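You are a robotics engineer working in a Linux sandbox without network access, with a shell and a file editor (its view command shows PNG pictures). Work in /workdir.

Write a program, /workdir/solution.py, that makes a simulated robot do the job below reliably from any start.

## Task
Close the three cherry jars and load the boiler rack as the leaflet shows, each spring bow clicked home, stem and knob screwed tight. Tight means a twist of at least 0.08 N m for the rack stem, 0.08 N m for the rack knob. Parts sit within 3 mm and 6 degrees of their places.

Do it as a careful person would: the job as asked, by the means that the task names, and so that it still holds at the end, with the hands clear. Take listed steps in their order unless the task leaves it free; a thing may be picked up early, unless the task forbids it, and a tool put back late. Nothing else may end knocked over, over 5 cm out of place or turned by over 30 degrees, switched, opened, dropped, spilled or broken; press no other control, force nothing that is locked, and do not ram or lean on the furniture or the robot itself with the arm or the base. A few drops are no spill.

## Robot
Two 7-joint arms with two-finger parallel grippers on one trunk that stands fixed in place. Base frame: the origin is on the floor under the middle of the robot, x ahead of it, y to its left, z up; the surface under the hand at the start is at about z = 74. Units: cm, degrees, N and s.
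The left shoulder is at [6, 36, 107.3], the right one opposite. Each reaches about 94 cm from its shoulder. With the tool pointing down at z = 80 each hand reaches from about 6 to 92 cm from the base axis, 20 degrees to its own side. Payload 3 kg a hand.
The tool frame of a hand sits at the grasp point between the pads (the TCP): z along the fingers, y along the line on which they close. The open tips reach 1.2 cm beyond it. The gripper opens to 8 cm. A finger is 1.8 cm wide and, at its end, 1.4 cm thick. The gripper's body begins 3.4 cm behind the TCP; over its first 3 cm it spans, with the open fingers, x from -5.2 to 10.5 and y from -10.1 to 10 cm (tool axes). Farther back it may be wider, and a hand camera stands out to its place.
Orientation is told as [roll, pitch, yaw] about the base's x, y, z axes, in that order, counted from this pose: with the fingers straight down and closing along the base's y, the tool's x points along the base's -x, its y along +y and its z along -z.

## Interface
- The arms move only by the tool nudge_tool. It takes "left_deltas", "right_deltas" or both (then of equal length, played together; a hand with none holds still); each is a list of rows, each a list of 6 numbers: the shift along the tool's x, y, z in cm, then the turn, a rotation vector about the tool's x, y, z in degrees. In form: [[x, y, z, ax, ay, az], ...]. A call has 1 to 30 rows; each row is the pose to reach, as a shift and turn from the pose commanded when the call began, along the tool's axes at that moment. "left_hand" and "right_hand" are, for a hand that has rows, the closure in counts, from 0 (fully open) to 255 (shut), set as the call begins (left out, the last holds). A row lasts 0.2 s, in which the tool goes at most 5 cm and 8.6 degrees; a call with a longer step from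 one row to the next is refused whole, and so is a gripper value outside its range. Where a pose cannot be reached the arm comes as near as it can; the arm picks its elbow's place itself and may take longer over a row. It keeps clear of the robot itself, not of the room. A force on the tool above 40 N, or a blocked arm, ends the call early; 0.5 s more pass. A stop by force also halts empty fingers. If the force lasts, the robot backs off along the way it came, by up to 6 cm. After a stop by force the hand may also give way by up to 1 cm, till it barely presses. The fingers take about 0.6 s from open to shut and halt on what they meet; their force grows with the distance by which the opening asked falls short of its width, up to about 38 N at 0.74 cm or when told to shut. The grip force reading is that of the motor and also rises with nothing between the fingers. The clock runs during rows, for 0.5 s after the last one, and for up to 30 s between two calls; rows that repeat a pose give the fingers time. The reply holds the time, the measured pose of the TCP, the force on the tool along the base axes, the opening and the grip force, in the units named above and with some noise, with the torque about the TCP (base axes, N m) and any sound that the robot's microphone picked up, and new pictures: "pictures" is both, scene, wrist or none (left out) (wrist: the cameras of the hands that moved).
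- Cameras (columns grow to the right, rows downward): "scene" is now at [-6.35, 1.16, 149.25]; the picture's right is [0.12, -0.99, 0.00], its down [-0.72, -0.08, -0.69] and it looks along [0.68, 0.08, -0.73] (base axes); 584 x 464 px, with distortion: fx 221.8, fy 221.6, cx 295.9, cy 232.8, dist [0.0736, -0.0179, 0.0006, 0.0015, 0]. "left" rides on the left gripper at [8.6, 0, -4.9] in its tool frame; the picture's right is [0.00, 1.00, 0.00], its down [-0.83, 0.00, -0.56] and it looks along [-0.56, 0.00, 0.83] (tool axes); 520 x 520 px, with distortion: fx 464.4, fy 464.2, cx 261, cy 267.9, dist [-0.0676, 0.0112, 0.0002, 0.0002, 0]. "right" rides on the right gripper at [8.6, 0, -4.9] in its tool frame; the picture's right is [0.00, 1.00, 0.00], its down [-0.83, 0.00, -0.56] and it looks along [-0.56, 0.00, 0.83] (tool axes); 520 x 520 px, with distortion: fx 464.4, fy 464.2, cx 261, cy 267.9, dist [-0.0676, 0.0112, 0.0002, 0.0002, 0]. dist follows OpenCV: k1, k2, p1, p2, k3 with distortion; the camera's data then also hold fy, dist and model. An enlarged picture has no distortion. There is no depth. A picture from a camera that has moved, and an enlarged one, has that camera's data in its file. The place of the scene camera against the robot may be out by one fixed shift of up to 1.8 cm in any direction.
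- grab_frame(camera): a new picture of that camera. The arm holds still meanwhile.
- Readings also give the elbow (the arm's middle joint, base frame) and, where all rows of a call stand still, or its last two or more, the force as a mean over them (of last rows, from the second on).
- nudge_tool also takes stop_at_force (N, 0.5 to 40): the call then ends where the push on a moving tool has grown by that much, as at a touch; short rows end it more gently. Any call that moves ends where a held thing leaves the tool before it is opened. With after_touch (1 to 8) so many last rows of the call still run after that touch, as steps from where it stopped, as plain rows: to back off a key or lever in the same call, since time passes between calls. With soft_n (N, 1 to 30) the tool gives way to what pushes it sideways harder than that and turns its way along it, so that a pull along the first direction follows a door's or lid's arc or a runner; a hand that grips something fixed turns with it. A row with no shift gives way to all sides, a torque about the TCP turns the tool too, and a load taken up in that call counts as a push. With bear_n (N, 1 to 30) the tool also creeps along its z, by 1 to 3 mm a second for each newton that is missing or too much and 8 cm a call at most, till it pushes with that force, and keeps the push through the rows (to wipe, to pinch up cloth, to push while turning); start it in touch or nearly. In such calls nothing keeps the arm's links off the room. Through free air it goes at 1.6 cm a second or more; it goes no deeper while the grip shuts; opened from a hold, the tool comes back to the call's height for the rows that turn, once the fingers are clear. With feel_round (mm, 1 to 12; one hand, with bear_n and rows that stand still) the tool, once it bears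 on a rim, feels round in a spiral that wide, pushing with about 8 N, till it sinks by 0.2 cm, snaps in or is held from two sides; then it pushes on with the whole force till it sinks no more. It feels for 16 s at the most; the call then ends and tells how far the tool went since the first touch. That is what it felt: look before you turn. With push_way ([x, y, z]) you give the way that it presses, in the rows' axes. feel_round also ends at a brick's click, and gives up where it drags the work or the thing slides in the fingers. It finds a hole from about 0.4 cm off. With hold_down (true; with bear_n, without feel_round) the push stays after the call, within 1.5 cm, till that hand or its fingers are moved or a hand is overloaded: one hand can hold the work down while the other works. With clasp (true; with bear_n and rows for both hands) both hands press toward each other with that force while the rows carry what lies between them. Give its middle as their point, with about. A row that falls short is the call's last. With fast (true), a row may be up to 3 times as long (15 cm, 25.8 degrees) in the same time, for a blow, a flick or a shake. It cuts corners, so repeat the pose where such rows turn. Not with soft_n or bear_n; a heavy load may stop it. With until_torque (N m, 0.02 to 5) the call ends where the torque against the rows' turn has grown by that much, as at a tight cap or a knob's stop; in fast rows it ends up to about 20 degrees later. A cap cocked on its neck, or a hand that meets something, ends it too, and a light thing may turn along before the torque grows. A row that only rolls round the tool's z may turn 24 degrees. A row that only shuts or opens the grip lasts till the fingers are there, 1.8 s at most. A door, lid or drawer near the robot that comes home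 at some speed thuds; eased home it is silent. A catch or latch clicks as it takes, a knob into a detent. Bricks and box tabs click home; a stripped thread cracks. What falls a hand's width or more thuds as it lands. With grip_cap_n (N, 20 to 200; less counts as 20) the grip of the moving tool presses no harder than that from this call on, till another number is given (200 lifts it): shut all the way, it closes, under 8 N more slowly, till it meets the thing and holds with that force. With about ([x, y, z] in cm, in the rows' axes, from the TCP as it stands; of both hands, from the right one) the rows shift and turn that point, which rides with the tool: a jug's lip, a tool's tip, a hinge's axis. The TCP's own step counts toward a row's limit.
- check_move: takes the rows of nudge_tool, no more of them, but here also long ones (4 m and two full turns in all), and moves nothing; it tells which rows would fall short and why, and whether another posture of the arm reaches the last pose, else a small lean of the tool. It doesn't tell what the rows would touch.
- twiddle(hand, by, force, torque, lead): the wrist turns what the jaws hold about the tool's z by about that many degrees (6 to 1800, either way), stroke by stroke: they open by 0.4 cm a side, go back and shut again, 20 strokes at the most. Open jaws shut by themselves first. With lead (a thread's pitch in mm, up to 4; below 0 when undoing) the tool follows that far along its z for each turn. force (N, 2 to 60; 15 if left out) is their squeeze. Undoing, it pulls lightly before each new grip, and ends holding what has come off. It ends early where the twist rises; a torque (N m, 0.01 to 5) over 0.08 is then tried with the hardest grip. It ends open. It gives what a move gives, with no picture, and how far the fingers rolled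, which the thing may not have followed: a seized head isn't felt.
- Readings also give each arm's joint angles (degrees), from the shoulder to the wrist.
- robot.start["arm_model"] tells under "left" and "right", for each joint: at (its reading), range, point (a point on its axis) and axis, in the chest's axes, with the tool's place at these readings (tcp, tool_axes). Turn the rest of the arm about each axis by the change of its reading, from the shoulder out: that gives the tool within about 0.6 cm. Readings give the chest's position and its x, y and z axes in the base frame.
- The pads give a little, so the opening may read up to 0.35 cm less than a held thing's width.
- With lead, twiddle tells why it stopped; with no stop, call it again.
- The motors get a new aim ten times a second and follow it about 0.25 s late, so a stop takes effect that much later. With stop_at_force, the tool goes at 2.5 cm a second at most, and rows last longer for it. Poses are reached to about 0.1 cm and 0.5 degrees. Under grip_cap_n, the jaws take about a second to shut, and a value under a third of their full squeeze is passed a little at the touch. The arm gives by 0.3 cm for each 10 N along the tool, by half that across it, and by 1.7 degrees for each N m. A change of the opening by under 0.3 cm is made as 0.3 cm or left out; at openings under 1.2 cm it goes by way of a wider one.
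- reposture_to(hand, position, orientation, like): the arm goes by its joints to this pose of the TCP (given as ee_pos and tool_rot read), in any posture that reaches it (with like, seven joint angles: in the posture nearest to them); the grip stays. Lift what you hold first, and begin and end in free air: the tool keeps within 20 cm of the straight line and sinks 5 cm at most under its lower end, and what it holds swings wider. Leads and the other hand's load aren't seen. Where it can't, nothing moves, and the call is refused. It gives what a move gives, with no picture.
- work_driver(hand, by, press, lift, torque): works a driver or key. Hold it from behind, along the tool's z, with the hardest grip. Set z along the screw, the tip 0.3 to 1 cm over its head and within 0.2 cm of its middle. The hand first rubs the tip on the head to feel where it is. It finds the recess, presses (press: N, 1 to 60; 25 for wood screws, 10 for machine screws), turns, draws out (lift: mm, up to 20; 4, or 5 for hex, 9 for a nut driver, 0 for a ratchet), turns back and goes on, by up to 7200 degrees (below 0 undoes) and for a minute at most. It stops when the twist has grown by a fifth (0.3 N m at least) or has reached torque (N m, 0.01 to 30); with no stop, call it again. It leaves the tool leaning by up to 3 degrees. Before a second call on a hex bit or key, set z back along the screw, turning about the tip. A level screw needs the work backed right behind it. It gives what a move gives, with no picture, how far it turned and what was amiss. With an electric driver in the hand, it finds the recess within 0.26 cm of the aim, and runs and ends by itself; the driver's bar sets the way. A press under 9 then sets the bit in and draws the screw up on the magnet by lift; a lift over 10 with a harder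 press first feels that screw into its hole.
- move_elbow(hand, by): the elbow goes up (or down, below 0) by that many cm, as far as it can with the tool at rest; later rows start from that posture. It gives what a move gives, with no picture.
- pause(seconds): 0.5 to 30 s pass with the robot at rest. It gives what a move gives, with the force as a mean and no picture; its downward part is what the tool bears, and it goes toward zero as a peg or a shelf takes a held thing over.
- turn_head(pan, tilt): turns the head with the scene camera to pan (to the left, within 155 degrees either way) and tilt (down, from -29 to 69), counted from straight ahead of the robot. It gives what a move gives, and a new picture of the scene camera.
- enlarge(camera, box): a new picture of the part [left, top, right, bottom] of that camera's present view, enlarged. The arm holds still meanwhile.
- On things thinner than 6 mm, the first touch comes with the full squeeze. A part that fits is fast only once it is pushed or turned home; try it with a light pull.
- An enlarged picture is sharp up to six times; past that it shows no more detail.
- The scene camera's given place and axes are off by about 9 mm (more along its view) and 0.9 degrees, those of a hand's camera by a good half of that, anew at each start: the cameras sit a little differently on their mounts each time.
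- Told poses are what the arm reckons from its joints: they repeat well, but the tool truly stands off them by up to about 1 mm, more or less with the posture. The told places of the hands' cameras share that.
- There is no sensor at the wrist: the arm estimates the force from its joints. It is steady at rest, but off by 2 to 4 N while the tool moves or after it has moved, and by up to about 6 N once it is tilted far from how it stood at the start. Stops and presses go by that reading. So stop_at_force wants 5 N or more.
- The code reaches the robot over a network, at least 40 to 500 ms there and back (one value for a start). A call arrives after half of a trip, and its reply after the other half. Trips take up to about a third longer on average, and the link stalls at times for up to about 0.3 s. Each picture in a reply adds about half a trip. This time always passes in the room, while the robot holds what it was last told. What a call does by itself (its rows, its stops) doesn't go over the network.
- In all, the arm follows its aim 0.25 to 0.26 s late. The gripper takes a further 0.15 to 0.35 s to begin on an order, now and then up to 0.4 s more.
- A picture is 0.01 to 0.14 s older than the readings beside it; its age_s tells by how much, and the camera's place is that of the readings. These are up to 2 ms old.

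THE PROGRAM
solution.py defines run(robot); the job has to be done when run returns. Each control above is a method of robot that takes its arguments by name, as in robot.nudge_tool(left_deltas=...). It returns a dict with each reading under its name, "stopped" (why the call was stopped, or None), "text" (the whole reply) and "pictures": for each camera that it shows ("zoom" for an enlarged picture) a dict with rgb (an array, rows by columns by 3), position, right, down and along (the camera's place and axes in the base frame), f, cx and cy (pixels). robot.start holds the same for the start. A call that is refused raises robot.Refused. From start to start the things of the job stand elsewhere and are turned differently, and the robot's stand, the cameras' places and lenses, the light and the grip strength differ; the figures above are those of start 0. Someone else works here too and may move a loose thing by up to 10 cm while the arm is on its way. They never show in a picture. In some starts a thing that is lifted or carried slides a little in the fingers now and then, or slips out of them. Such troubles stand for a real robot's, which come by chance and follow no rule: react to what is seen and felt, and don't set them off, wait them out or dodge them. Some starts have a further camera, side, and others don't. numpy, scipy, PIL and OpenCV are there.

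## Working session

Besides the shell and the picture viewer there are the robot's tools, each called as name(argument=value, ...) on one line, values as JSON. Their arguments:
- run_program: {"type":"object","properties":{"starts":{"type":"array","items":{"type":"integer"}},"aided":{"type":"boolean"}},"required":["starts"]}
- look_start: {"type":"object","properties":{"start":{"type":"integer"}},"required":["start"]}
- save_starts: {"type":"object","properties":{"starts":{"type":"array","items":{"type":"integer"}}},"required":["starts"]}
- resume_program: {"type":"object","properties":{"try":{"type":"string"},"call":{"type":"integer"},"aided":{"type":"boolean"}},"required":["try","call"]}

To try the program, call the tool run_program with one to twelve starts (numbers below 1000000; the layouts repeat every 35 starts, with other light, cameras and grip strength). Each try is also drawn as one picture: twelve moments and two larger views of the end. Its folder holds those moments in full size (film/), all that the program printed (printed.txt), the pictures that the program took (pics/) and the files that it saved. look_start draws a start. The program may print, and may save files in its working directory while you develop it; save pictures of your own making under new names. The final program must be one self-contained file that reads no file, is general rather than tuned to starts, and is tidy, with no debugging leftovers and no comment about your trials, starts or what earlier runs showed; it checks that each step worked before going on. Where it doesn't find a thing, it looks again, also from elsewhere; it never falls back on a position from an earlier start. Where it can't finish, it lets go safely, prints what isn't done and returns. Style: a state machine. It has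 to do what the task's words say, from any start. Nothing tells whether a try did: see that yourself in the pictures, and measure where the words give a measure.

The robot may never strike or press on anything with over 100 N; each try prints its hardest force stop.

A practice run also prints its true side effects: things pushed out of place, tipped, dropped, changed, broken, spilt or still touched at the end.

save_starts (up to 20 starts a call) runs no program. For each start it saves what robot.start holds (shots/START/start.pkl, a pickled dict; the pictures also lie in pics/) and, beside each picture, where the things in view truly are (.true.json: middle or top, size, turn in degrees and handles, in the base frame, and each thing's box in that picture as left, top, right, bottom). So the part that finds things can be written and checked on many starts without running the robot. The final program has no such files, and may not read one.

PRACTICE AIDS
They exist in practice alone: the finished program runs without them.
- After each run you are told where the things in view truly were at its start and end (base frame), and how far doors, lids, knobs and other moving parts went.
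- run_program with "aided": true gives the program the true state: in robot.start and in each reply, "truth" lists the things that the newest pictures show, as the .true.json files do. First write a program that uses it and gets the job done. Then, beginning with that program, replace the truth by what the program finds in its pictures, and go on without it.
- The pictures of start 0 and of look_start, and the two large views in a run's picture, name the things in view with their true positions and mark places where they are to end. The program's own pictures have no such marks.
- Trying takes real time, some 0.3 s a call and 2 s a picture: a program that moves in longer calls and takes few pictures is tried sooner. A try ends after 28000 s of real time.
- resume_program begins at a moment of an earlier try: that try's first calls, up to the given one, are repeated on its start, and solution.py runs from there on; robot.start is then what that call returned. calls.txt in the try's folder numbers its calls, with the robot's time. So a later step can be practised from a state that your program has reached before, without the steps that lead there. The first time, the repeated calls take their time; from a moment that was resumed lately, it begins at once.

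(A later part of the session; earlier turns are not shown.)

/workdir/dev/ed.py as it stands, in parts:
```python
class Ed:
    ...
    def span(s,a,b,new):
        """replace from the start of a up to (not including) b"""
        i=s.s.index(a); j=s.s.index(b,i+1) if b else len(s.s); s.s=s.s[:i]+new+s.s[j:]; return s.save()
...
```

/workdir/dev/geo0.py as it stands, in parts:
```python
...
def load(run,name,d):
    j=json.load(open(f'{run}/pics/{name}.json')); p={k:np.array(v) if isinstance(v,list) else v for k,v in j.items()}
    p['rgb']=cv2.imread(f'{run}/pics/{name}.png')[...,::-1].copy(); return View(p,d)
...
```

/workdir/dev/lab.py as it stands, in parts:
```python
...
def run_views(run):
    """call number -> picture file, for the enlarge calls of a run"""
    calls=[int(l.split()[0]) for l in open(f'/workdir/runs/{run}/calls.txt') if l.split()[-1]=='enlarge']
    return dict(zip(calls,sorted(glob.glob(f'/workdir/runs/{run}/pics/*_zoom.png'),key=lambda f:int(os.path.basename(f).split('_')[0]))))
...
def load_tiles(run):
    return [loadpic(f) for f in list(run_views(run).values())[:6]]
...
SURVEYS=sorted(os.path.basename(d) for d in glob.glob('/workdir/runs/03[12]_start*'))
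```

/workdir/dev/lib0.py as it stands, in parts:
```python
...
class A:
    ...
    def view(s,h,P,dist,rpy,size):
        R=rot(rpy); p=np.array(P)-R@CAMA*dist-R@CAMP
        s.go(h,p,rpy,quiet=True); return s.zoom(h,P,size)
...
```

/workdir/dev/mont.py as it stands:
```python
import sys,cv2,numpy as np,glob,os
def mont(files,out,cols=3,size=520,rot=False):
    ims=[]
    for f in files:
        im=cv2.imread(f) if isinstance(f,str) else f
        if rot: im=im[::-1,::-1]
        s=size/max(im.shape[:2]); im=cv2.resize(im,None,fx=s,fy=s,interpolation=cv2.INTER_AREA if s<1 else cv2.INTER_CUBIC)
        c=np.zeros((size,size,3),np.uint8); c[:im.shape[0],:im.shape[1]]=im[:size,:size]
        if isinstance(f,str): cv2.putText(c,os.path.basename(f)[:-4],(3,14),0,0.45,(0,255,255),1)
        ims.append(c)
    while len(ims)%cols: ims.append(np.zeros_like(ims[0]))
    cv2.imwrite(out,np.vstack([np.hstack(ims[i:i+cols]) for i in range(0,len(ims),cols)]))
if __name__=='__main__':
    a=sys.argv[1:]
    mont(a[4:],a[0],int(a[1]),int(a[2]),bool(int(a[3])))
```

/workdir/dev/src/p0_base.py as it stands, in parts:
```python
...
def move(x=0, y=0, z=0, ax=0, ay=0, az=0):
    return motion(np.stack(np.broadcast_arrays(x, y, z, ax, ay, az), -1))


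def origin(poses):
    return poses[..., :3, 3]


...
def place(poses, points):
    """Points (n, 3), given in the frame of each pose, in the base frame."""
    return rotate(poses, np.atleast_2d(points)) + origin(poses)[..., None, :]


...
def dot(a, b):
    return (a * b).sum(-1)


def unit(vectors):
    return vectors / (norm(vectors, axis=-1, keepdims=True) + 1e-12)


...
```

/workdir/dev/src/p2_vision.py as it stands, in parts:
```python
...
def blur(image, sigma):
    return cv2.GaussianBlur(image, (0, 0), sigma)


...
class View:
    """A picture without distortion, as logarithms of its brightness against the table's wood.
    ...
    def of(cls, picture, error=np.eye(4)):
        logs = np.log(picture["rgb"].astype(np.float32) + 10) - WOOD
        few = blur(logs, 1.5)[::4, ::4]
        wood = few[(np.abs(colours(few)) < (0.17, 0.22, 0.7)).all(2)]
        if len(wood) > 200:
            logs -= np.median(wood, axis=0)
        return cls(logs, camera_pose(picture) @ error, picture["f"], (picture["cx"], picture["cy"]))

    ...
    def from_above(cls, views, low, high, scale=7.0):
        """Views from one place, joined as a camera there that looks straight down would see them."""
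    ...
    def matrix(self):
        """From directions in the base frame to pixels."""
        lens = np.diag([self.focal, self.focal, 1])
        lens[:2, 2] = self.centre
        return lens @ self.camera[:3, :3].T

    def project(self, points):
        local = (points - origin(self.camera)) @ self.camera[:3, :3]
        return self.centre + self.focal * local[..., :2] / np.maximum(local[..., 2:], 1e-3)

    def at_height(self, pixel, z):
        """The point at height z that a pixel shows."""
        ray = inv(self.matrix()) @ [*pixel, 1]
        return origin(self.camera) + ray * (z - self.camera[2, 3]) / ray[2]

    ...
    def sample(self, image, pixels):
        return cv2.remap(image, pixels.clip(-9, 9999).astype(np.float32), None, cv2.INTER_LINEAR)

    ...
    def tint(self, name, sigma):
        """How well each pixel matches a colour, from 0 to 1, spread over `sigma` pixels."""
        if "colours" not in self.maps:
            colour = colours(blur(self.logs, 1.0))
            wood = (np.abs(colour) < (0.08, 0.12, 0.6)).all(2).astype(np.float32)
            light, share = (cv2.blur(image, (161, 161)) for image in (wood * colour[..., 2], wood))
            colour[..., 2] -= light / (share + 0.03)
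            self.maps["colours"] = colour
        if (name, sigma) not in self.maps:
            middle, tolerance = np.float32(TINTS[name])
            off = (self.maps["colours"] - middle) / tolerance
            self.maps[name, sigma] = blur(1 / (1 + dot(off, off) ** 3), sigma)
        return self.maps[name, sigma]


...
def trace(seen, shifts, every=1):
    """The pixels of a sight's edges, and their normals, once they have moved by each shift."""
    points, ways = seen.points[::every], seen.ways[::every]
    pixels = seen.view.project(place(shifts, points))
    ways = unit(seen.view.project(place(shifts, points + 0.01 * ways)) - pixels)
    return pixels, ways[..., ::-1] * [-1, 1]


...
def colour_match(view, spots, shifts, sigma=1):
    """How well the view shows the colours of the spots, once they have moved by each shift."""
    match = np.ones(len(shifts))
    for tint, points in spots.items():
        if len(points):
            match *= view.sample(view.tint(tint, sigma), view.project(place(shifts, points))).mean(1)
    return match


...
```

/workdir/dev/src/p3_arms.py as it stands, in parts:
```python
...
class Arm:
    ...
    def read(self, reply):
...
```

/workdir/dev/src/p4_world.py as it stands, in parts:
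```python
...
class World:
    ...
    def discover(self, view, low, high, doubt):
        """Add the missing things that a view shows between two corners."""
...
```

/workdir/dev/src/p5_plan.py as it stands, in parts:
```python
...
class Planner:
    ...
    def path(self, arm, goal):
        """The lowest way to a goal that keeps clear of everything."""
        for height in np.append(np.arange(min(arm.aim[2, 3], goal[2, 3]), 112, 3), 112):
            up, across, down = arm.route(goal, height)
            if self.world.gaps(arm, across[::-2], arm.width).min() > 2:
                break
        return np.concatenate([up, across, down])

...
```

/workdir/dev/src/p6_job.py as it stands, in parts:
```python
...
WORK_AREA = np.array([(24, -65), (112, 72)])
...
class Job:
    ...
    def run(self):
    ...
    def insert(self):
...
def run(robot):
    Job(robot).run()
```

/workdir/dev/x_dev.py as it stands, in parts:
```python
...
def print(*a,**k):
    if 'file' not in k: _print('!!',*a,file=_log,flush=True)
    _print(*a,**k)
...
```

```bash
cd /workdir/dev/src; cat p6_job.py; cat ../x_dev.py ../ed.py ../build.py ../lg.sh
```

```text
# ------------------------------------------------------------------------------------------------
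# The job
# ------------------------------------------------------------------------------------------------

WORK_AREA = np.array([(24, -65), (112, 72)])
# The last joint's roll, the distance and the tilt of the views that calibrate a hand's camera.
CALIBRATION_VIEWS = ((-120, 28, 15), (-70, 17, 0), (-25, 26, 30), (25, 17, -10), (70, 27, 0),
                     (120, 18, 15))
THREAD_PITCH, TIGHT = 1.25, 0.12  # mm and N m
MOST_SETBACKS, MOST_PLANS = 7, 14  # between one part in its place and the next


class Job:
    """The state machine. Each state is a method that returns the next one."""

    def __init__(self, robot):
        self.robot = robot
        self.arms = [Arm(robot, name) for name in ("left", "right")]
        self.world = World()
        self.planner = Planner(self.world, self.arms)
        self.uncalibrated, self.reviewed = list(self.arms), []
        self.plan = self.last_seen = None
        self.setbacks = self.plans = 0

    def run(self):
        state = self.survey
        while state:
            try:
                state = state()
            except (Snag, self.robot.Refused) as snag:
                print(f"{state.__name__}: {snag}")
                self.setbacks += 1
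                state = (self.recover if self.setbacks <= MOST_SETBACKS else
                         self.let_go if self.setbacks <= MOST_SETBACKS + 2 else None)
        self.report()

    # Helpers

    @property
    def rack(self):
        return self.world.all(RACK)[0]

    def travel(self, arm, goal, alone=True):
        if alone:
            self.park(self.planner.other(arm))
        if norm(steps_of(inv(arm.aim) @ goal) * [1, 1, 0.2, 0.3, 0.3, 0.3]) < 2:
            arm.slide(goal)
        else:
            arm.raise_elbow()
            arm.follow(self.planner.path(arm, goal))

    def park(self, arm):
        if not arm.parked():
            self.travel(arm, arm.park, alone=False)
            if np.abs(arm.joints - PARK_JOINTS)[:5].max() > 60:
                arm.unwind()

    def look_at(self, target, distance, arms=None, **wishes):
        """A hand's view of a point, or None if no hand can get one."""
        arm, tool = self.planner.viewpoint(arms or self.arms, target, distance, **wishes)
        if arm is None:
            return None
        self.travel(arm, tool)
        if arm.width < 7.5:
            arm.grip(8)
        return arm.look()

    def look_from_head(self):
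        """The whole table from the head's camera, joined from six enlargements."""
        whole = self.robot.grab_frame(camera="scene")["pictures"]["scene"]
        lens, tiles = View.of(whole), []
        for xs, zs in (((22, 66), (0, 10)), ((62, 118), (0, 18))):
            for ys in ((-68, -20), (-22, 26), (24, 72)):
                pixels = lens.project(grid(xs, ys, TABLE_Z + np.array(zs))).clip(0, lens.size)
                box = np.hstack([pixels.min(0), pixels.max(0)]).astype(int).tolist()
                tiles.append(View.of(self.robot.enlarge(camera="scene", box=box)["pictures"]["zoom"]))
        return View.from_above(tiles, WORK_AREA[0] - [4, 10], WORK_AREA[1] + [38, 13])

    def lose(self, thing):
        self.last_seen = thing.middle()
        self.world.things.remove(thing)
        self.setbacks += 1
        return self.search if self.setbacks <= MOST_SETBACKS else self.let_go

    def lacking(self):
        return [shape for shape in (LEAFLET, RACK, *STEPS) if self.world.missing(shape)]

    def holds(self, plan):
        return plan.grip.widths[0] < plan.arm.width < plan.grip.widths[1]

    def step(self):
        return STEPS[self.plan.part.shape] if self.plan.seat.base else SET_DOWN

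    # States: finding things

    def survey(self):
        for arm in self.arms:
            if not arm.parked():
                arm.follow(np.concatenate(arm.route(arm.park, 110)))
        self.planner.table = self.look_from_head()
        self.world.discover(self.planner.table, *WORK_AREA, doubt=5)
        return self.search if self.world.missing(RACK) else self.anchor

    def anchor(self):
        """Take the head camera's offset out of the survey, by a first close look at the rack."""
        surveyed = self.rack.pose
        view = self.look_at(self.rack.middle(), 42)
        if not view or not self.world.measure(view, self.rack, [6.5, 6.5, 1.5, 0, 0, 8]):
            return self.lose(self.rack)
        shift = move(*origin(self.rack.pose - surveyed)[:2])
        self.planner.table.camera = shift @ self.planner.table.camera
        self.rack.pose = shift @ surveyed
        for thing in self.world.things:
            thing.pose, thing.doubt = thing.pose if thing is self.rack else shift @ thing.pose, 2.5
        return self.choose

    def search(self):
        """Look over the table with the hands' cameras until nothing is missing."""
        spots = grid([40, 62, 84], [-42, -14, 14, 42], [TABLE_Z + 2])
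        nearby = self.world.all(STAND if self.lacking() == [BOW] else HOLDER)
        likely = [self.last_seen] if self.last_seen is not None else [each.middle() for each in nearby]
        spots = np.vstack([[*point[:2], TABLE_Z + 2] for point in likely] + [spots])
        spots, self.last_seen = spots[np.argsort(norm(spots - spots[0], axis=1))], None
        for tilt, roll in ((30, None), (0, -90), (0, 90)):
            for spot in spots:
                view = self.look_at(spot, 38, tilt=tilt, roll=roll)
                if view:
                    self.world.discover(view, spot[:2] - 22, spot[:2] + 22, doubt=1.5)
                if not self.lacking():
                    return self.choose
        return self.let_go

    def calibrate(self):
        """Find how a hand's camera sits on its mount, from views all round the rack."""
        arm, views, poses = self.uncalibrated[0], [], []
        for roll, distance, tilt in CALIBRATION_VIEWS:
            view = self.look_at(self.rack.middle(), distance, [arm], tilt=tilt, roll=roll * arm.side)
            if view:
                found = fit(view, RACK, self.rack.pose, [2, 2, 2, 2, 2, 4], self.world.screens(self.rack))
                if found.support < SOUGHT[RACK].support:
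                    return self.lose(self.rack)
                views.append(view)
                poses.append(found.pose)
        if len(views) < 4:
            raise Snag(f"the {arm.name} hand can't get round the rack")
        error, pose, misfit = camera_error(views, poses)
        if misfit > 0.12:
            self.rack.pose = move(*origin(poses[-1])[:2], TABLE_Z, az=heading(poses[-1]))
            raise Snag("the views of the rack disagree")
        arm.camera_error, self.rack.pose, self.rack.doubt = arm.camera_error @ error, pose, 0.1
        self.uncalibrated.remove(arm)
        return self.choose

    def doubtful(self):
        return [thing for thing in self.world.things
                if thing.doubt > 0.2 and thing not in self.reviewed]

    def review(self):
        """Take a close look at a thing that was only seen from afar, and at its neighbours."""
        thing = min(self.doubtful(), key=lambda thing: thing.middle()[1])
        self.reviewed.append(thing)
        target = np.append(thing.middle()[:2], min(thing.middle()[2], TABLE_Z + 6))
        view = self.look_at(target, 32 + thing.shape.radius / 2)
        if view:
            self.world.refresh(view)
        if thing.doubt > 0.2 and thing.shape in STEPS:
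            return self.lose(thing)
        return self.choose

    def choose(self):
        """Decide what comes next."""
        if self.lacking():
            return self.search
        if self.uncalibrated:
            return self.calibrate
        if self.doubtful():
            return self.review
        for shape in STEPS:
            parts = [part for part in self.world.all(shape) if not part.done]
            if parts:
                astray = [part for part in parts if part.carrier]
                self.plan, self.plans = self.planner.plan(astray or parts), self.plans + 1
                if np.isinf(self.plan.cost):
                    print(f"No hand can get a {shape.name} to its place.")
                    break
                return self.locate if self.plans <= MOST_PLANS else self.let_go
        return self.let_go

    # States: one part

    def locate(self):
        """Come down over the part, for as long as each look finds it where the last one did."""
        arm, part = self.plan.arm, self.plan.part
        sway = 8 if part.shape in (STEM, THERMOMETER) else 0
        low = part.points()[:, 2].max() + 2.5 - self.plan.entry[2, 3]
        for rise in (low + 5, low, low, low):
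            before = part.pose
            self.travel(arm, move(z=rise) @ self.plan.entry)
            view = arm.look()
            if not self.world.measure(view, part, [1, 1, 0.1, sway, sway, 8], share=0.2):
                arm.slide(move(z=5) @ arm.aim)
                return self.lose(part)
            if apart(before, part.pose) > 0.8:
                return self.choose
            if rise == low and apart(before, part.pose) < 0.15:
                return self.grasp
        raise Snag(f"the {part.shape.name} doesn't keep still")

    def close_on(self, plan, way):
        """Go to the grasp from back along `way`, and take the part."""
        arm, goal = plan.arm, plan.entry
        if abs(arm.width - plan.grip.opening) > 0.15:
            arm.grip(plan.grip.opening)
        arm.slide(move(*way * dot(origin(arm.aim - goal), way)) @ goal)
        arm.slide(goal, pace=0.5, stop_at_force=8)
        if norm(origin(arm.pose - goal)) > 0.35:
            raise Snag(f"the fingers met something on the way to the {plan.part.shape.name}")
        arm.grip(0)
        if not self.holds(plan):
            arm.grip(plan.grip.opening)
            raise Snag(f"the fingers didn't get the {plan.part.shape.name}")
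        plan.part.carrier, plan.part.local = arm, inv(plan.grasp)

    def grasp(self):
        self.close_on(self.plan, UP)
        self.plan.arm.slide(move(z=5) @ self.plan.arm.aim, pace=1)
        return self.hand_over if self.plan.then else self.carry

    def hand_over(self):
        giver, bow, taking = self.plan.arm, self.plan.part, self.plan.then
        self.travel(giver, self.planner.meeting(self.plan) @ self.plan.grasp)
        taking.arm.grip(taking.grip.opening)
        self.travel(taking.arm, taking.entry @ move(z=-16), alone=False)
        for back in (9, 4):
            taking.arm.slide(taking.entry @ move(z=-back))
            if not self.holds(self.plan):
                raise Snag("the bow slipped out")
            view = taking.arm.look()
            view.screens += giver.fingers()
            if not self.world.measure(view, bow, [0.8, 0.4, 0.8, 3, 12, 3], giver.pose):
                raise Snag("the bow isn't where the other hand should hold it")
        self.close_on(taking, -taking.entry[:3, 2])
        self.plan = taking
        giver.grip(8)
        giver.slide(giver.aim @ move(z=-10))
        return self.carry

    def carry(self):
        """Bring the part over its seat, and line the two up by sight."""
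        self.plan = self.plan._replace(seat=self.planner.best_spin(self.plan))
        arm, part, seat = self.plan.arm, self.plan.part, self.plan.seat
        low = self.step().entry + 0.8
        high = max(low + 3, TABLE_Z + 13 - seat.pose[2, 3] if part.shape is STEM else 0)
        self.travel(arm, move(z=high) @ seat.pose @ inv(part.local))
        for _ in range(4):
            if not self.line_up(arm.look()):
                arm.grip(self.plan.grip.opening)
                return self.lose(part)
            settled = apart(part.pose, seat.pose) < 0.15 and (part.pose - seat.pose)[2, 3] < low + 1
            self.bring(part.pose[2, 3] - seat.pose[2, 3])
            if settled:
                break
            self.bring(low, pace=0.5, stop_at_force=8)
        return self.insert

    def line_up(self, view):
        """Measure both the part in the fingers and what it goes on. False if it isn't there."""
        arm, part, base = self.plan.arm, self.plan.part, self.plan.seat.base
        if not self.holds(self.plan):
            return False
        if sight(view, part.shape, part.pose).share > 0.15:
            spans = [0.8, 0.2, 0.5, 8, 12, 8] if self.plan.grip is PINCH else [0.5, 0.1, 0.5, 1.5, 6, 1.5]
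            if not any(self.world.measure(view, part, np.multiply(spans, scale), arm.pose, share=0.1)
                       for scale in (1, 3)):
                if self.plan.grip is PINCH:
                    return False
                raise Snag(f"the {part.shape.name} isn't seen in the fingers")
        if base:
            if not self.world.measure(view, self.rack, [0.6, 0.6, 0, 0, 0, 2], share=0.05):
                raise Snag("the rack isn't where it was")
            if base is not self.rack:
                self.world.measure(view, base, [0.2, 0.2, 0, 0, 0, 0], share=0.1)
        return True

    def bring(self, rise, **options):
        """Move the held part to so far above its seat."""
        arm, part = self.plan.arm, self.plan.part
        return arm.slide(move(z=rise) @ self.plan.seat.pose @ inv(part.local), **options)

    def insert(self):
        arm, part, seat, step = self.plan.arm, self.plan.part, self.plan.seat, self.step()
        for _ in range(2):
            depth = 0.2 + 0.03 * step.push if step.push else -0.03
            self.bring(-depth, pace=0.25, stop_at_force=max(step.push, 6))
            if part.shape is BOW and seat.base:
                home = "snap" in arm.reply.get("heard", "")
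            else:
                home = (part.pose - seat.pose)[2, 3] < step.thread + 0.28
            if home:
                return self.release
        raise Snag(f"the {part.shape.name} didn't go home")

    def release(self):
        arm, part, seat = self.plan.arm, self.plan.part, self.plan.seat
        part.attach(seat.base)
        if self.step().thread and lean(arm.pose) < 2 and apart(arm.pose, part.pose) < 0.2:
            return self.tighten
        arm.grip(self.plan.grip.release)
        arm.slide(move(z=part.points()[:, 2].max() + 2.5 - arm.aim[2, 3]) @ arm.aim, pace=1)
        return self.regrip if self.step().thread else self.check

    def regrip(self):
        """Take a part that sits on its thread straight from above."""
        arm, part, grip = self.plan.arm, self.plan.part, self.plan.grip
        part.pose = move(z=(part.pose - self.plan.seat.pose)[2, 3]) @ self.plan.seat.pose
        tools = part.pose @ grip.poses[:, 0]
        costs = self.world.effort(arm, tools, grip.opening, part, part.pose)
        costs += np.abs(arm.posture(tools).roll - arm.roll + arm.mid_roll) / 150
        self.plan = self.plan._replace(index=(costs.argmin(), 0))
        self.travel(arm, move(z=6) @ tools[costs.argmin()])
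        self.close_on(self.plan, UP)
        part.attach(self.plan.seat.base)
        return self.tighten

    def tighten(self):
        arm, part = self.plan.arm, self.plan.part
        tight = any("torque" in arm.twiddle(by=720, lead=THREAD_PITCH, torque=TIGHT) for _ in range(6))
        arm.grip(self.plan.grip.opening)
        part.pose = self.plan.seat.pose
        arm.slide(move(z=5) @ arm.aim, pace=1)
        if not tight:
            raise Snag(f"the {part.shape.name} doesn't get tight")
        return self.check

    def check(self):
        """Look whether the part sits in its place."""
        arm, part, seat = self.plan.arm, self.plan.part, self.plan.seat
        arm.slide(move(z=4) @ arm.aim)
        view = arm.look()
        part.pose = seat.pose
        if not seat.base:
            part.doubt = 0.1
            return self.choose if self.world.measure(view, part, [1, 1, 0, 0, 0, 20]) else self.lose(part)
        self.world.measure(view, self.rack, [0.4, 0.4, 0, 0, 0, 2], share=0.05)
        if not self.world.measure(view, part, [0.5, 0.5, 0.5, 5, 5, 8], share=0.2):
            return self.lose(part)
        off = steps_of(inv(seat.pose) @ part.pose)
        if norm(off[:3]) > 0.28 or norm(off[3:]) > 5:
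            raise Snag(f"the {part.shape.name} doesn't sit right")
        level = next(local for local in STEPS[part.shape].places if apart(local, seat.local) < 1)
        part.local = level @ move(*(inv(level) @ part.local)[:2, 3])
        part.done, self.setbacks, self.plans = True, 0, 0
        return self.choose

    # States: when something goes wrong, and at the end

    def recover(self):
        """Draw back, then go on with the part in hand, or start on a part afresh."""
        plan = self.plan
        for arm in self.arms:
            if not arm.parked() and not self.world.held_by(arm):
                arm.grip(min(arm.width + 2, 8) if arm.width > 0.5 else 3)
                arm.slide(arm.aim @ move(z=-7) if lean(arm.aim) > 35 else arm.lifted(7), pace=1)
        if not plan or plan.part.carrier is not plan.arm or plan.part not in self.world.things:
            return self.choose
        plan.arm.slide(plan.arm.lifted(5), pace=1)
        if not self.holds(plan):
            return self.lose(plan.part)
        return self.hand_over if plan.then else self.carry

    def let_go(self):
        """Put down what is in hand, and take both hands clear."""
        for arm in self.arms:
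            self.park(arm)
        return None

    def report(self):
        left = [(shape, SOUGHT[shape].count - sum(part.done for part in self.world.all(shape)))
                for shape in STEPS]
        undone = ", ".join(f"{count} x {shape.name}" for shape, count in left if count)
        print(f"Not in place: {undone}." if undone else "The jars are closed and the rack is loaded.")


def run(robot):
    Job(robot).run()
# ---- development wrapper (never part of the final program) ----
import pickle,traceback,time,sys
np.set_printoptions(precision=2,suppress=True,linewidth=200)
_log=open('log.txt','w')
def log(*a): print(*a,file=_log,flush=True)
NAMES={'boiler rack':RACK,'cherry jar':JAR,'rubber ring':RING,'glass lid':LID,'spring bow':BOW,'rack stem':STEM,'rack knob':KNOB,'boiler thermometer':THERMOMETER}
class Spy:
    def __init__(s,r): s.r=r; s.start=r.start; s.Refused=r.Refused; s.n=0; s.truth=None; s.t=0; s.pic=None
    def __getattr__(s,k):
        def f(**a):
            rep=getattr(s.r,k)(**a); s.n+=1; s.t=rep.get('t',s.t)
            if 'truth' in rep and k=='enlarge': s.truth=rep['truth']; s.pic=rep['pictures']['zoom']; s.picn=s.n
            if 'left_ee_pos' in rep: CALLS.append((s.n,k,JOB.now if JOB else '',{q:rep[q] for q in rep if q.split('_')[0] in('left','right','t')}))
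            ex={q:v for q,v in rep.items() if q in('heard','fingers rolled','strokes') or 'out of reach' in q}
            if rep.get('stopped') or ex:
                h=a.get('hand') or ('left' if 'left_deltas' in a else 'right')
                log(f'   [{s.n}] {k} {h} p={rep[h+"_ee_pos"]} F={rep[h+"_ft_force"]} w={rep[h+"_width"]} q={rep[h+"_joint angles"] if any("reach" in q for q in ex) else ""}',(rep['stopped'] or '')[:90],ex or '')
            return rep
        return f
SPY=None; JOB=None; FITS=[]; CALLS=[]; WORLDS=[]
def dump_world():
    T=JOB.world.things
    WORLDS.append(dict(n=SPY.n,things=[(t.shape.name,t.pose,t.doubt,t.done,T.index(t.carrier) if t.carrier in T else getattr(t.carrier,'name',None)) for t in T],errors=[a.camera_error for a in JOB.arms]))
def truth_off(shape,pose):
    T=[t for t in SPY.truth or [] if NAMES.get(t['name']) is shape]
    if not T: return ''
    c=place(pose,{RACK:[0,0,2.35],RING:[.5,0,.1],BOW:[0,0,-.93]}.get(shape,(shape.low+shape.high)*[0,0,.5]))[0]
    t=min(T,key=lambda t:norm(c-t['centre'])); dy=heading(pose)-t['yaw']-(30 if shape is RACK else 0)
    if shape is BOW: dy=wrap(2*dy)/2
    return f"err={c-t['centre']}"+(f" dyaw={wrap(dy):.1f}" if shape.period else '')+f" tilt={lean(pose):.1f}/{t['tilt']}"
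_measure=World.measure
def measure(self,view,thing,spans,pivot=None,share=.3,**k):
    global fit
    got=[]; f0=fit; before=thing.pose
    def spy(*a,**k): got.append(f0(*a,**k)); return got[-1]
    fit=spy
    try: ok=_measure(self,view,thing,spans,pivot,share,**k)
    finally: fit=f0
    f=next((g for g in got if norm(g.pose-thing.pose)<1e-6),got[0]); held=isinstance(thing.carrier,Arm)
    FITS.append(dict(n=SPY.picn,state=JOB.now,shape=thing.shape.name,guess=before,spans=spans,pivot=pivot,pose=f.pose,support=f.support,ok=ok,camera=view.camera,held=held,
        screens=[(s.name,p) for s,p in self.screens(thing)],fingers=[p for s,p in view.screens],truth=SPY.truth))
    log(f"   [{SPY.picn}] {'held ' if held else ''}{thing.shape.name} {'ok' if ok else 'FAIL'} sup={f.support:.2f}{'/'.join(['']+['%.2f'%g.support for g in got if g is not f])}{'W' if len(got)>1 and f is got[0] else ''} sh={f.share:.2f} moved={origin(f.pose-before)} {truth_off(thing.shape,f.pose)}")
    return ok
World.measure=measure
_ce=camera_error
def camera_error(views,poses):
    r=_ce(views,poses); log('   calib',steps_of(r[0]),'misfit %.3f'%r[2],truth_off(RACK,r[1])); FITS.append(dict(calib=[(v.n,p) for v,p in zip(views,poses)],error=r[0])); return r
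_re=Arm.raise_elbow
def raise_elbow(self):
    g=lambda:(self.posture(self.pose).elbow-self.reply[self.name+'_elbow'],self.posture(self.pose).roll+self.mid_roll-self.roll); a=g(); n=SPY.n; p=self.pose; _re(self)
    if SPY.n>n: log(f'   [{SPY.n}] elbow {self.name} off {a[0]} roll {a[1]:.0f} -> {g()[0]} {g()[1]:.0f} moved {steps_of(inv(p)@self.pose)}')
Arm.raise_elbow=raise_elbow
_look=Arm.look
def look(self):
    v=_look(self); v.n=SPY.picn; return v
Arm.look=look
def _wrap(name):
    f=getattr(Job,name)
    def g(self):
        self.now=name; t=time.process_time(); log(f'[{SPY.n}] t={SPY.t} {name}')
        if name=='choose': dump_world()
        r=f(self)
        if name=='choose' and r==self.locate:
            p=self.plan; log(f'   PLAN {p.part.shape.name} at {origin(p.part.pose)} {p.arm.name} cost={p.cost:.1f} tilt={lean(p.entry):.0f} roll={p.arm.posture(p.entry).roll:.0f} i={int(p.index[0])}', 'handover' if p.then else '' if p.seat.base else 'DETOUR')
        if name in('survey','search'): log('   missing',[s.name for s in SOUGHT if self.world.missing(s)])
        return r
    g.__name__=name; setattr(Job,name,g)
for _n in 'survey anchor search calibrate review choose locate grasp hand_over carry insert release regrip tighten check recover let_go inspect unscrew put_back'.split():
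    if hasattr(Job,_n): _wrap(_n)
_print=print
def print(*a,**k):
    if 'file' not in k: _print('!!',*a,file=_log,flush=True)
    _print(*a,**k)
def run(robot):
    global SPY,JOB
    SPY=Spy(robot); JOB=Job(SPY)
    try: JOB.run()
    except Exception: log(traceback.format_exc()); print('CRASH',traceback.format_exc()[-300:])
    log('cpu',time.process_time()); pickle.dump(FITS,open('fits.pkl','wb')); pickle.dump(dict(calls=CALLS,worlds=WORLDS,start={k:v for k,v in robot.start.items() if k!='truth'}),open('calls.pkl','wb'))
class Ed:
    def __init__(s,n):
        import glob; s.p=glob.glob(f'/workdir/dev/src/{n}*.py')[0] if '/' not in n else n; s.s=open(s.p).read()
    def rep(s,a,b):
        assert s.s.count(a)==1,(s.s.count(a),a); s.s=s.s.replace(a,b); return s.save()
    def span(s,a,b,new):
        """replace from the start of a up to (not including) b"""
        i=s.s.index(a); j=s.s.index(b,i+1) if b else len(s.s); s.s=s.s[:i]+new+s.s[j:]; return s.save()
    def save(s): open(s.p,'w').write(s.s); return s
"""python3 dev/build.py [extra files...] -> solution.py"""
import sys,glob
parts=sorted(glob.glob('/workdir/dev/src/p*.py'))
src=''.join(open(p).read() for p in parts)
for e in sys.argv[1:]: src+='\n\n'+open(e).read()
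open('/workdir/solution.py','w').write(src)
compile(src,'solution.py','exec')
print(len(src.splitlines()),'lines')
#!/bin/bash
# compact view of a log
sed -E 's/(left|right) hand out of reach, approached as far as the arm can/SHORT/; s/stopped in row ([0-9]+) \((left|right) hand\): the force on the tool changed by as much as was asked.*/TOUCH r\1/; s/nudge_tool //; s/ q= / /; s/ +/ /g; s/\[ /[/g; s/ \]/]/g; s/moved=/mv/; s/0\.([0-9])/.\1/g' "$@" | cut -c1-210
```

```bash
cd /workdir/dev; cat lab.py plansim.py replay.py survtest.py; free -m; nproc
```

```text
import glob,pickle,sys,time,json,os
sys.path.insert(0,'/workdir/dev')
for _p in sorted(glob.glob('/workdir/dev/src/p*.py')): exec(compile(open(_p).read(),_p,'exec'))
from mont import mont
np.set_printoptions(precision=2,suppress=True,linewidth=170)
NAMES={'boiler rack':RACK,'cherry jar':JAR,'rubber ring':RING,'glass lid':LID,'spring bow':BOW,'rack stem':STEM,'rack knob':KNOB,'boiler thermometer':THERMOMETER}
def true_pose(t):
    s=NAMES[t['name']]; c=np.array(t['centre'],float); y=t['yaw']
    if s is RACK: return move(c[0],c[1],74,az=y+30)
    if s is RING: return move(*c,az=y)@move(-.5,0,-.1)
    if s is BOW: return move(*c,az=y)@move(ax=t['tilt'])@move(0,0,.93)
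    return move(*c,az=y)@move(0,0,-t['size'][2]/2)
def draw(view,items,im=None,k=1):
    if im is None: im=cv2.resize((np.exp(view.logs+WOOD)-10).clip(0,255).astype(np.uint8)[...,::-1],None,fx=k,fy=k,interpolation=cv2.INTER_CUBIC).copy()
    for it in items:
        s=sight(view,it[0],it[1],it[2] if len(it)>2 else ())
        for u in (view.project(s.points)+.5)*k-.5: cv2.circle(im,tuple(int(x) for x in np.round(u*16)),12,(0,255,0),-1,cv2.LINE_AA,4)
    return im
def loadpic(f):
    j=json.load(open(f[:-4]+'.json')); j={k:(np.array(v) if isinstance(v,list) else v) for k,v in j.items()}; j['rgb']=cv2.imread(f)[...,::-1].copy(); return j

def load_survey(s):
    fs=sorted(glob.glob(f'/workdir/runs/*_start{s}/tiles.pkl')) or [f'/workdir/runs/007_start{s}/survey.pkl']
    return pickle.load(open(fs[-1],'rb'))
def scene_error(views,T):
    """true scene camera error from the truth"""
    items=[(NAMES[t['name']],true_pose(t)) for t in T if t['name'] in ('boiler rack','rubber ring','cherry jar','rack knob','boiler thermometer','glass lid','rack stem')]
    V=View.from_above(views,(20,-75),(135,85)); cam=views[0].camera
    P=[];U=[]
    for sh,p in items:
        if sh in (LID,STEM): continue
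        f=fit(V,sh,p,[4.5,4.5,0,0,0,4]); c=(sh.low+sh.high)/2 if sh is not RACK else [0,0,1.2]
        if f.support>.4: P.append(place(p,c)[0]); U.append(V.project(place(f.pose,c))[0])
    from scipy.optimize import least_squares
    sh_of=lambda x,v=None: cam@inv(motion(x))@inv(cam)
    x=least_squares(lambda x:np.r_[(V.project(place(sh_of(x),np.array(P)))-U).ravel(),x/2],np.zeros(6),loss='soft_l1').x
    for k in range(2):
        S=[sight(v,sh,sh_of(x)@p) for v in views for sh,p in items]; S=[s for s in S if len(s.points)>10]; back=inv(sh_of(x))
        x,sup=adjust(S,lambda t,v:sh_of(t)@back,np.array([6,6,6,4,4,4.]),x)
    return x,sup
def run_views(run):
    """call number -> picture file, for the enlarge calls of a run"""
    calls=[int(l.split()[0]) for l in open(f'/workdir/runs/{run}/calls.txt') if l.split()[-1]=='enlarge']
    return dict(zip(calls,sorted(glob.glob(f'/workdir/runs/{run}/pics/*_zoom.png'),key=lambda f:int(os.path.basename(f).split('_')[0]))))
SH={s.name:s for s in SOUGHT}
def fit_view(f,files):
    v=View.of(loadpic(files[f['n']])); v.camera=f['camera']; v.screens=[(FINGER,q) for q in f['fingers']]; return v
def load_table(run):
    l,c,f,ce=pickle.load(open(f'/workdir/runs/{run}/table.pkl','rb')); return View(l.astype(np.float32),c,f,ce)
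def load_tiles(run):
    return [loadpic(f) for f in list(run_views(run).values())[:6]]
def load_world(run,i=-1):
    C=pickle.load(open(f'/workdir/runs/{run}/calls.pkl','rb'))
    class R: start=C['start']
    W=World(); arms=[Arm(R,n) for n in ('left','right')]; w=C['worlds'][i]
    for a,e in zip(arms,w['errors']): a.camera_error=e
    for n,p,db,dn,c in w['things']: t=Thing(SH[n],p,db); t.done=dn; W.things.append(t)
    for t,x in zip(W.things,w['things']):
        if isinstance(x[4],int): t.attach(W.things[x[4]])
    return W,arms
SURVEYS=sorted(os.path.basename(d) for d in glob.glob('/workdir/runs/03[12]_start*'))
exec(open('/workdir/dev/lab.py').read())
Ws=pickle.load(open('/workdir/dev/worlds20.pkl','rb'))
def world_of(r):
    _,arms=load_world(r); W=World(); W.things=[Thing(SH[n],p,min(d,.3)) for n,p,d in Ws[r]]
    for a in arms: a.pose=a.aim=a.park; a.roll=a.mid_roll+a.posture(a.park).roll
    P=Planner(W,arms)
    if W.missing(JAR): W.things.append(Thing(JAR,move(45,40,74),.1))
    P.table=load_table(r) if r!='032_start47' else View.from_above([View.of(p) for p in load_tiles(r)],WORK_AREA[0]-[4,10],WORK_AREA[1]+[38,13])
    return W,P
def sim(W,P):
    out=[]; t0=time.time()
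    for k in range(30):
        sh=next((s for s in STEPS if any(not p.done for p in W.all(s))),None)
        if sh is None: break
        plan=P.plan([p for p in W.all(sh) if not p.done])
        tag=plan.part.shape.name[:1]+plan.arm.name[0].upper()
        if np.isinf(plan.cost):
            out.append(f'!!{sh.name}@{origin(plan.part.pose)[:2].round()}'); plan.part.done=True; plan.part.pose=move(0,0,0); continue
        part=plan.part; tilt=lean(plan.entry)
        part.carrier,part.local=plan.arm,inv(plan.grasp)
        if plan.then:
            m=P.meeting(plan); c=sum(W.effort(e.arm,(m@e.grasp)[None],8)[0] for e in (plan,plan.then))
            if c>2: tag+=f'(meet{c:.0f})'
            cost=plan.cost; plan=plan.then._replace(cost=cost); part.carrier,part.local=plan.arm,inv(plan.grasp)
        seat=P.best_spin(plan); part.carrier=None; part.pose=seat.pose
        if seat.base: part.attach(seat.base); part.done=True
        else: tag='['+tag+']'
        if plan.cost>3.5 or not seat.base: out.append(f'{tag}{plan.cost:.0f}'+(f'/{tilt:.0f}' if tilt>1 else ''))
    return ' '.join(out)+f'  ({time.time()-t0:.0f}s)'
def shove(W,t,rng):
    tree=cKDTree(np.vstack([o.points()[:,:2] for o in W.things if o is not t])); p0=t.pose; mid=t.middle()
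    for _ in range(200):
        a=rng.uniform(0,6.283); d=rng.uniform(6,10); t.pose=move(*(mid+[d*np.cos(a),d*np.sin(a),0]),az=rng.uniform(-20,20))@move(*-mid)@p0
        if tree.query(t.points()[:,:2])[0].min()>1.0: return
    t.pose=p0
if __name__=='__main__':
    for r in SURVEYS[int(sys.argv[1])::2]:
      for k in range(int(sys.argv[2]),int(sys.argv[3])):
        W,P=world_of(r); rng=np.random.default_rng(k*100+int(r[-2:])); tag=''
        if k:
            ts=[W.all(RACK)[0],W.all(JAR)[k%3],W.all(BOW)[k%2]]
            for t in ts: shove(W,t,rng)
            tag=' '.join(str(origin(t.pose)[:2].round().astype(int)) for t in ts)
        print(r[-2:],tag,sim(W,P).replace(' rL4','').replace(' rR4',''),flush=True)
"""python3 dev/replay.py out.pkl shapes runs... : redo the logged measure() calls"""
exec(open('/workdir/dev/lab.py').read())
def truth_err(shape,pose,truth):
    T=[t for t in truth or [] if NAMES.get(t['name']) is shape]
    if not T: return None
    c=place(pose,{RACK:[0,0,2.35],RING:[.5,0,.1],BOW:[0,0,-.93]}.get(shape,(shape.low+shape.high)*[0,0,.5]))[0]
    t=min(T,key=lambda t:norm(c-t['centre'])); dy=heading(pose)-t['yaw']-(30 if shape is RACK else 0)
    if shape is BOW: dy=wrap(2*dy)/2
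    return np.r_[c-t['centre'],wrap(dy) if shape.period else 0,lean(pose)-t['tilt']]
def replay(f,files):
    v=fit_view(f,files); W=World([Thing(SH[n],p,.1) for n,p in f['screens']]); t=Thing(SH[f['shape']],f['guess'],.1 if f['state'] not in('review','anchor') else 2); W.things.append(t)
    global fit
    got=[]; f0=fit
    def spy(*a,**k): got.append(f0(*a,**k)); return got[-1]
    fit=spy
    try: ok=W.measure(v,t,f['spans'],f['pivot'],share=.05)
    finally: fit=f0
    g=next((g for g in got if norm(g.pose-t.pose)<1e-6),got[0])
    return ok,g,v
if __name__=='__main__':
    out=[]
    for r in sys.argv[3:]:
        r=os.path.basename(r); F=pickle.load(open(f'/workdir/runs/{r}/fits.pkl','rb')); files=run_views(r)
        for f in F[:260]:
            if f.get('shape') in sys.argv[2].split(',') and f['ok']:
                ok,g,_=replay(f,files); out.append((r,f['n'],f['shape'],f['state'],f['held'],ok,g.support,truth_err(SH[f['shape']],g.pose,f['truth']),f['support'],truth_err(SH[f['shape']],f['pose'],f['truth'])))
    pickle.dump(out,open(sys.argv[1],'wb'))
    for key in sorted({o[2:5] for o in out}):
        O=[o for o in out if o[2:5]==key and o[7] is not None]
        if not O: continue
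        s=lambda i,j:'sup %.2f/%.2f xy %.2f/%.2f z %.2f yaw %.1f tilt %.1f'%(np.median([o[i] for o in O]),min(o[i] for o in O),np.median([norm(o[j][:2]) for o in O]),np.percentile([norm(o[j][:2]) for o in O],90),*np.percentile(np.abs([o[j][2:] for o in O]),90,axis=0))
        print(*key,len(O),'NEW',s(6,7),'| OLD',s(8,9))
exec(open('/workdir/dev/lab.py').read())
Ws=pickle.load(open('/workdir/dev/worlds20.pkl','rb'))
for r in SURVEYS[int(sys.argv[1])::2]:
    T=View.from_above([View.of(p) for p in load_tiles(r)],WORK_AREA[0]-[4,10],WORK_AREA[1]+[38,13]); W=World(); t0=time.time()
    W.discover(T,*WORK_AREA,doubt=5)
    ref=[(SH[n],p) for n,p,d in Ws[r]]
    bad=[(t.shape.name,origin(t.pose).round()) for t in W.things if min([apart(t.pose,p) for s,p in ref if s is t.shape]+[99])>4.5]
    print(r[-2:],'missing',[s.name for s in SOUGHT if W.missing(s)],'odd',bad,'%.0fs'%(time.time()-t0),flush=True)
               total        used        free      shared  buff/cache   available
Mem:            3984         340        3484          13         387        3643
Swap:              0           0           0
2
```

```bash
cd /workdir; dev/lg.sh runs/033_start89/log.txt | grep -n -B6 -A6 "left the tool" | cut -c1-190; echo ------; dev/lg.sh runs/030_start5/log.txt | grep -n -B6 -A4 "left the tool" | cut -c1-190
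python3 - <<'E'
exec(open('/workdir/dev/lab.py').read())
import json
fs=run_views('033_start89'); ks=[k for k in fs if k>400][:3]; print(ks,[fs[k] for k in ks])
print(os.listdir('/workdir/runs/033_start89'))
F=pickle.load(open('/workdir/runs/033_start89/fits.pkl','rb')); print([t for t in F[-1]['truth'] if 'stem' in t['name'] or 'bow' in t['name']][:3])
E
```

```text
301- PLAN stem at [64.85 23.48 76.] left cost=.4 tilt=0 roll=41 i=17 
302-[393] t=1335.8 locate
303- [395] stem ok sup=.68/.68 sh=1.00 mv[-.03 0. -.01] err=[.03 -.02 -.01] tilt=.1/0
304- [397] stem ok sup=.72/.72 sh=1.00 mv[.01 0. -0.] err=[.05 -.02 -.01] tilt=.2/0
305-[397] t=1347.5 grasp
306-[402] t=136.4 carry
307: [403] left p=[61.45, 2.54, 101.67] F=[.5, 1.4, 1.0] w=.0 stopped in row 6 (left hand): the held thing left the tool; the commanded pose is now the {'heard': 'thud'}
308:!! carry: stopped in row 6 (left hand): the held thing left the tool; the commanded pose is now the measured one
309-[403] t=1363.2 recover
310- [404] left p=[61.42, 2.53, 106.68] F=[-.2, .5, -.5] w=.0 {'heard': 'thud'}
311-[404] t=1365.7 search
312- [451] right p=[29.37, 35.56, 102.45] F=[.7, -1.5, -1.5] w=7.98 q=[66.2, 42.1, 9.2, 63.6, -6.6, 74.6, 45.1] {'SHORT': 'row 15 (row 15: the arm would meet the other arm; short by .4 cm an
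313-!! search: the right arm fell short
314-[451] t=1491.0 recover
------
149- PLAN lid at [59.08 -7.11 76.4] left cost=.8 tilt=0 roll=48 
150-[199] t=471.1 locate
151- [201] lid ok sup=.58/.58 sh=1.00 mv[.08 -.01 -0.] err=[.16 -.01 -0.] tilt=.0/0
152- [203] lid ok sup=.55/.55 sh=.89 mv[0. .02 .02] err=[.16 .01 .02] tilt=.0/0
153-[203] t=481.5 grasp
154-[208] t=492.3 carry
155: [210] left p=[59.72, 15.39, 88.61] F=[-.8, -.3, .7] w=3.43 stopped in row 11 (left hand): the held thing left the tool; the commanded pose is now the 
156:!! carry: stopped in row 11 (left hand): the held thing left the tool; the commanded pose is now the measured one
157-[210] t=50.5 recover
158-[211] t=502.8 search
159- missing ['bowl']
160-[214] t=508.4 choose
[407, 409, 411] ['/workdir/runs/033_start89/pics/451_zoom.png', '/workdir/runs/033_start89/pics/453_zoom.png', '/workdir/runs/033_start89/pics/455_zoom.png']
['log.txt', 'film', 'calls.txt', 'solution.py', 'fits.pkl', 'printed.txt', 'calls.pkl', 'pics', 'film.png']
[{'name': 'spring bow', 'centre': [48.0, 11.1, 83.3], 'size': [6.9, 1.2, 4.2], 'yaw': 94.0, 'tilt': 0, 'foot_top_z': [81.2, 85.4]}, {'name': 'spring bow', 'centre': [40.0, 5.7, 83.3], 'size': [6.9, 1.2, 4.2], 'yaw': 154.0, 'tilt': 0, 'foot_top_z': [81.2, 85.4]}, {'name': 'spring bow', 'centre': [39.3, 15.5, 83.3], 'size': [6.9, 1.2, 4.2], 'yaw': 34.0, 'tilt': 0, 'foot_top_z': [81.2, 85.4]}]
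```

```bash
cd /workdir; python3 - <<'E'
exec(open('/workdir/dev/lab.py').read())
fs=run_views('033_start89'); ks=[k for k in fs if k>400][:6]
f2=run_views('030_start5'); k2=[k for k in f2 if k>210][:2]
mont('/tmp/a.png',4,400,0,*[fs[k] for k in ks],*[f2[k] for k in k2]) if False else os.system('python3 dev/mont.py /tmp/a.png 4 400 0 '+' '.join([fs[k] for k in ks]+[f2[k] for k in k2]))
E
```

```text
(no output)
```

View /tmp/a.png

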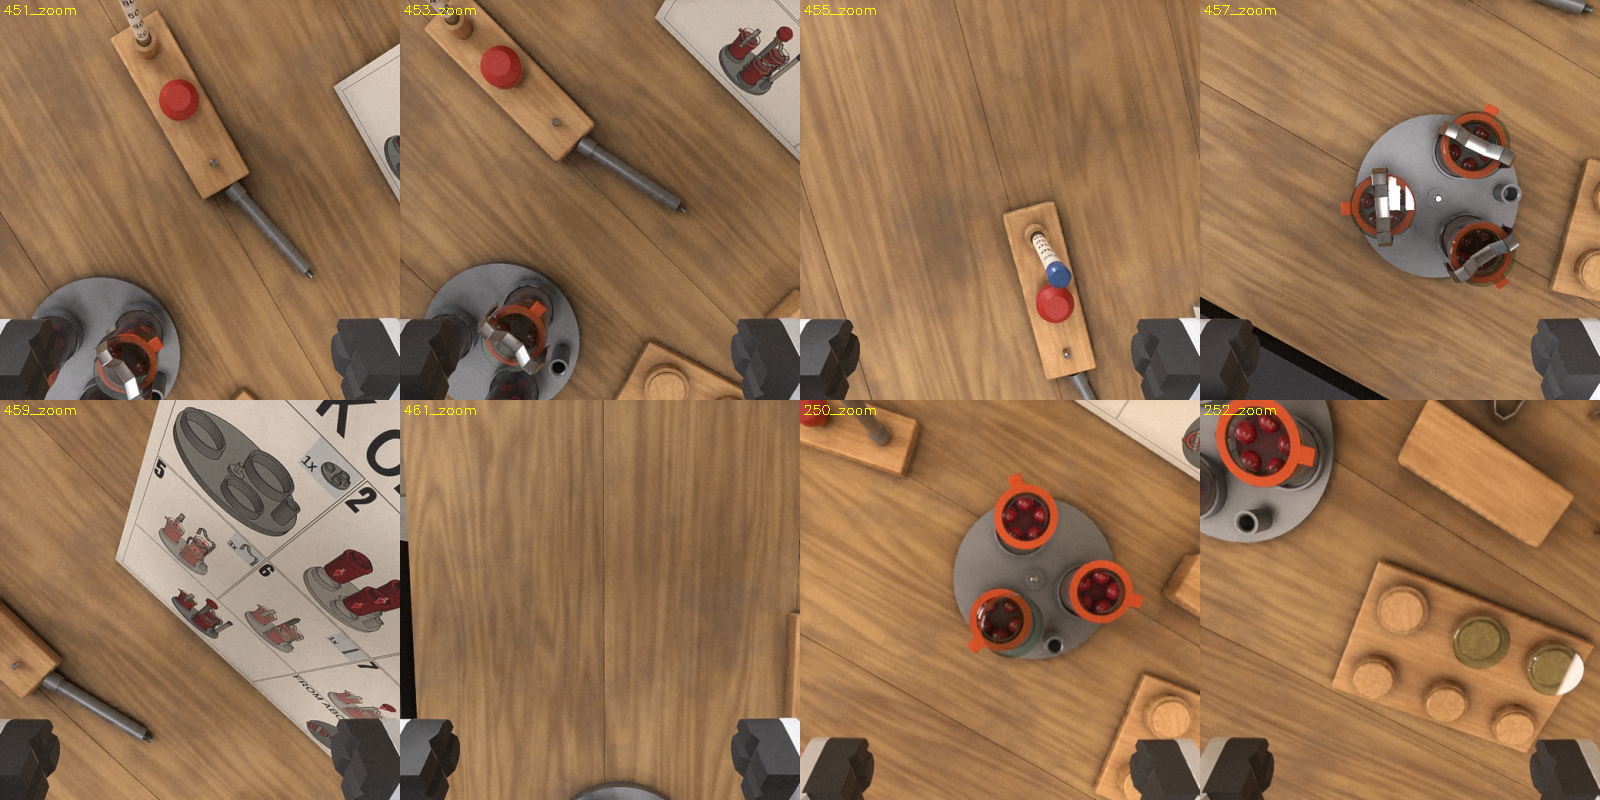

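```bash
cd /workdir; cp -r dev/src dev/src_v3; python3 - <<'E'
import sys; sys.path.insert(0,'/workdir/dev'); from ed import Ed
e=Ed('p2')
e.span('''    def project(self, points):''','''    def at_height''','''    def project(self, points, shifts=np.eye(4)):
        """The pixels of some points, once they have moved by each shift."""
        kind = np.float32 if shifts.size > 1000 else float
        rows = self.matrix() @ (move(*-origin(self.camera)) @ shifts)[..., :3, :]
        rays = rows.reshape(-1, 4).astype(kind) @ np.insert(points, 3, 1, axis=1).T.astype(kind)
        across, down, depth = np.moveaxis(rays.reshape(*shifts.shape[:-2], 3, len(points)), -2, 0)
        depth = np.maximum(depth, 1e-3)
        return np.stack([across / depth, down / depth], -1)

''')
e.rep('''    pixels = seen.view.project(place(shifts, points))
    ways = unit(seen.view.project(place(shifts, points + 0.01 * ways)) - pixels)
    return pixels, ways[..., ::-1] * [-1, 1]
''','''    pixels = seen.view.project(points, shifts)
    across, down = np.moveaxis(seen.view.project(points + 0.05 * ways, shifts) - pixels, -1, 0)
    length = np.sqrt(across * across + down * down) + 1e-9
    return pixels, np.stack([-down / length, across / length], -1)
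''')
e.rep("view.project(place(shifts, points))).mean(1)","view.project(points, shifts)).mean(1)")
e.rep('''            self.maps[name, sigma] = blur(1 / (1 + dot(off, off) ** 3), sigma)
''','''            square = np.einsum("...i,...i", off, off)
            self.maps[name, sigma] = blur(1 / (1 + square * square * square), sigma)
''')
e.rep("pixels.clip(-9, 9999).astype(np.float32)","pixels.clip(-9, 9999).astype(np.float32, copy=False)")
e=Ed('p0')
e.rep('''    return (a * b).sum(-1)''','''    return np.einsum("...i,...i", a, b)''')
e=Ed('p2').rep('''np.einsum("...i,...i", off, off)''','dot(off, off)')
E
cat > /tmp/prof.py <<'E'
exec(open('/workdir/dev/lab.py').read())
import cProfile,pstats,resource
r=SURVEYS[3]
T=View.from_above([View.of(p) for p in load_tiles(r)],WORK_AREA[0]-[4,10],WORK_AREA[1]+[38,13]); W=World()
print(resource.getrusage(0).ru_maxrss/1e3)
cProfile.run('W.discover(T,*WORK_AREA,doubt=5)','/tmp/p.out'); pstats.Stats('/tmp/p.out').sort_stats('tottime').print_stats(12)
print(len(W.things),resource.getrusage(0).ru_maxrss/1e3)
E
python3 /tmp/prof.py | cut -c1-150 | grep -v '^$'
```

```text
174.264
Sat Dec 26 08:19:31 2026    /tmp/p.out
         1573826 function calls in 8.918 seconds
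   Ordered by: internal time
   List reduced from 286 to 12 due to restriction <12>
   ncalls  tottime  percall  cumtime  percall filename:lineno(function)
      504    1.163    0.002    1.481    0.003 /workdir/dev/src/p2_vision.py:127(tint)
     2878    1.037    0.000    1.807    0.001 /workdir/dev/src/p2_vision.py:87(project)
     1163    0.677    0.001    0.677    0.001 {remap}
      190    0.602    0.003    2.334    0.012 /workdir/dev/src/p2_vision.py:143(sight)
    39930    0.413    0.000    0.413    0.000 {method 'reduce' of 'numpy.ufunc' objects}
     3718    0.315    0.000    0.850    0.000 /workdir/dev/src/p1_shapes.py:132(hides)
       10    0.259    0.026    8.007    0.801 /workdir/dev/src/p2_vision.py:287(find)
      794    0.253    0.000    1.379    0.002 /workdir/dev/src/p2_vision.py:165(trace)
      659    0.250    0.000    0.250    0.000 /workdir/dev/src/p2_vision.py:174(response)
     1311    0.219    0.000    0.219    0.000 {built-in method numpy._core._multiarray_umath.c_einsum}
      274    0.213    0.001    0.213    0.001 {method 'sort' of 'numpy.ndarray' objects}
21 343.948
```

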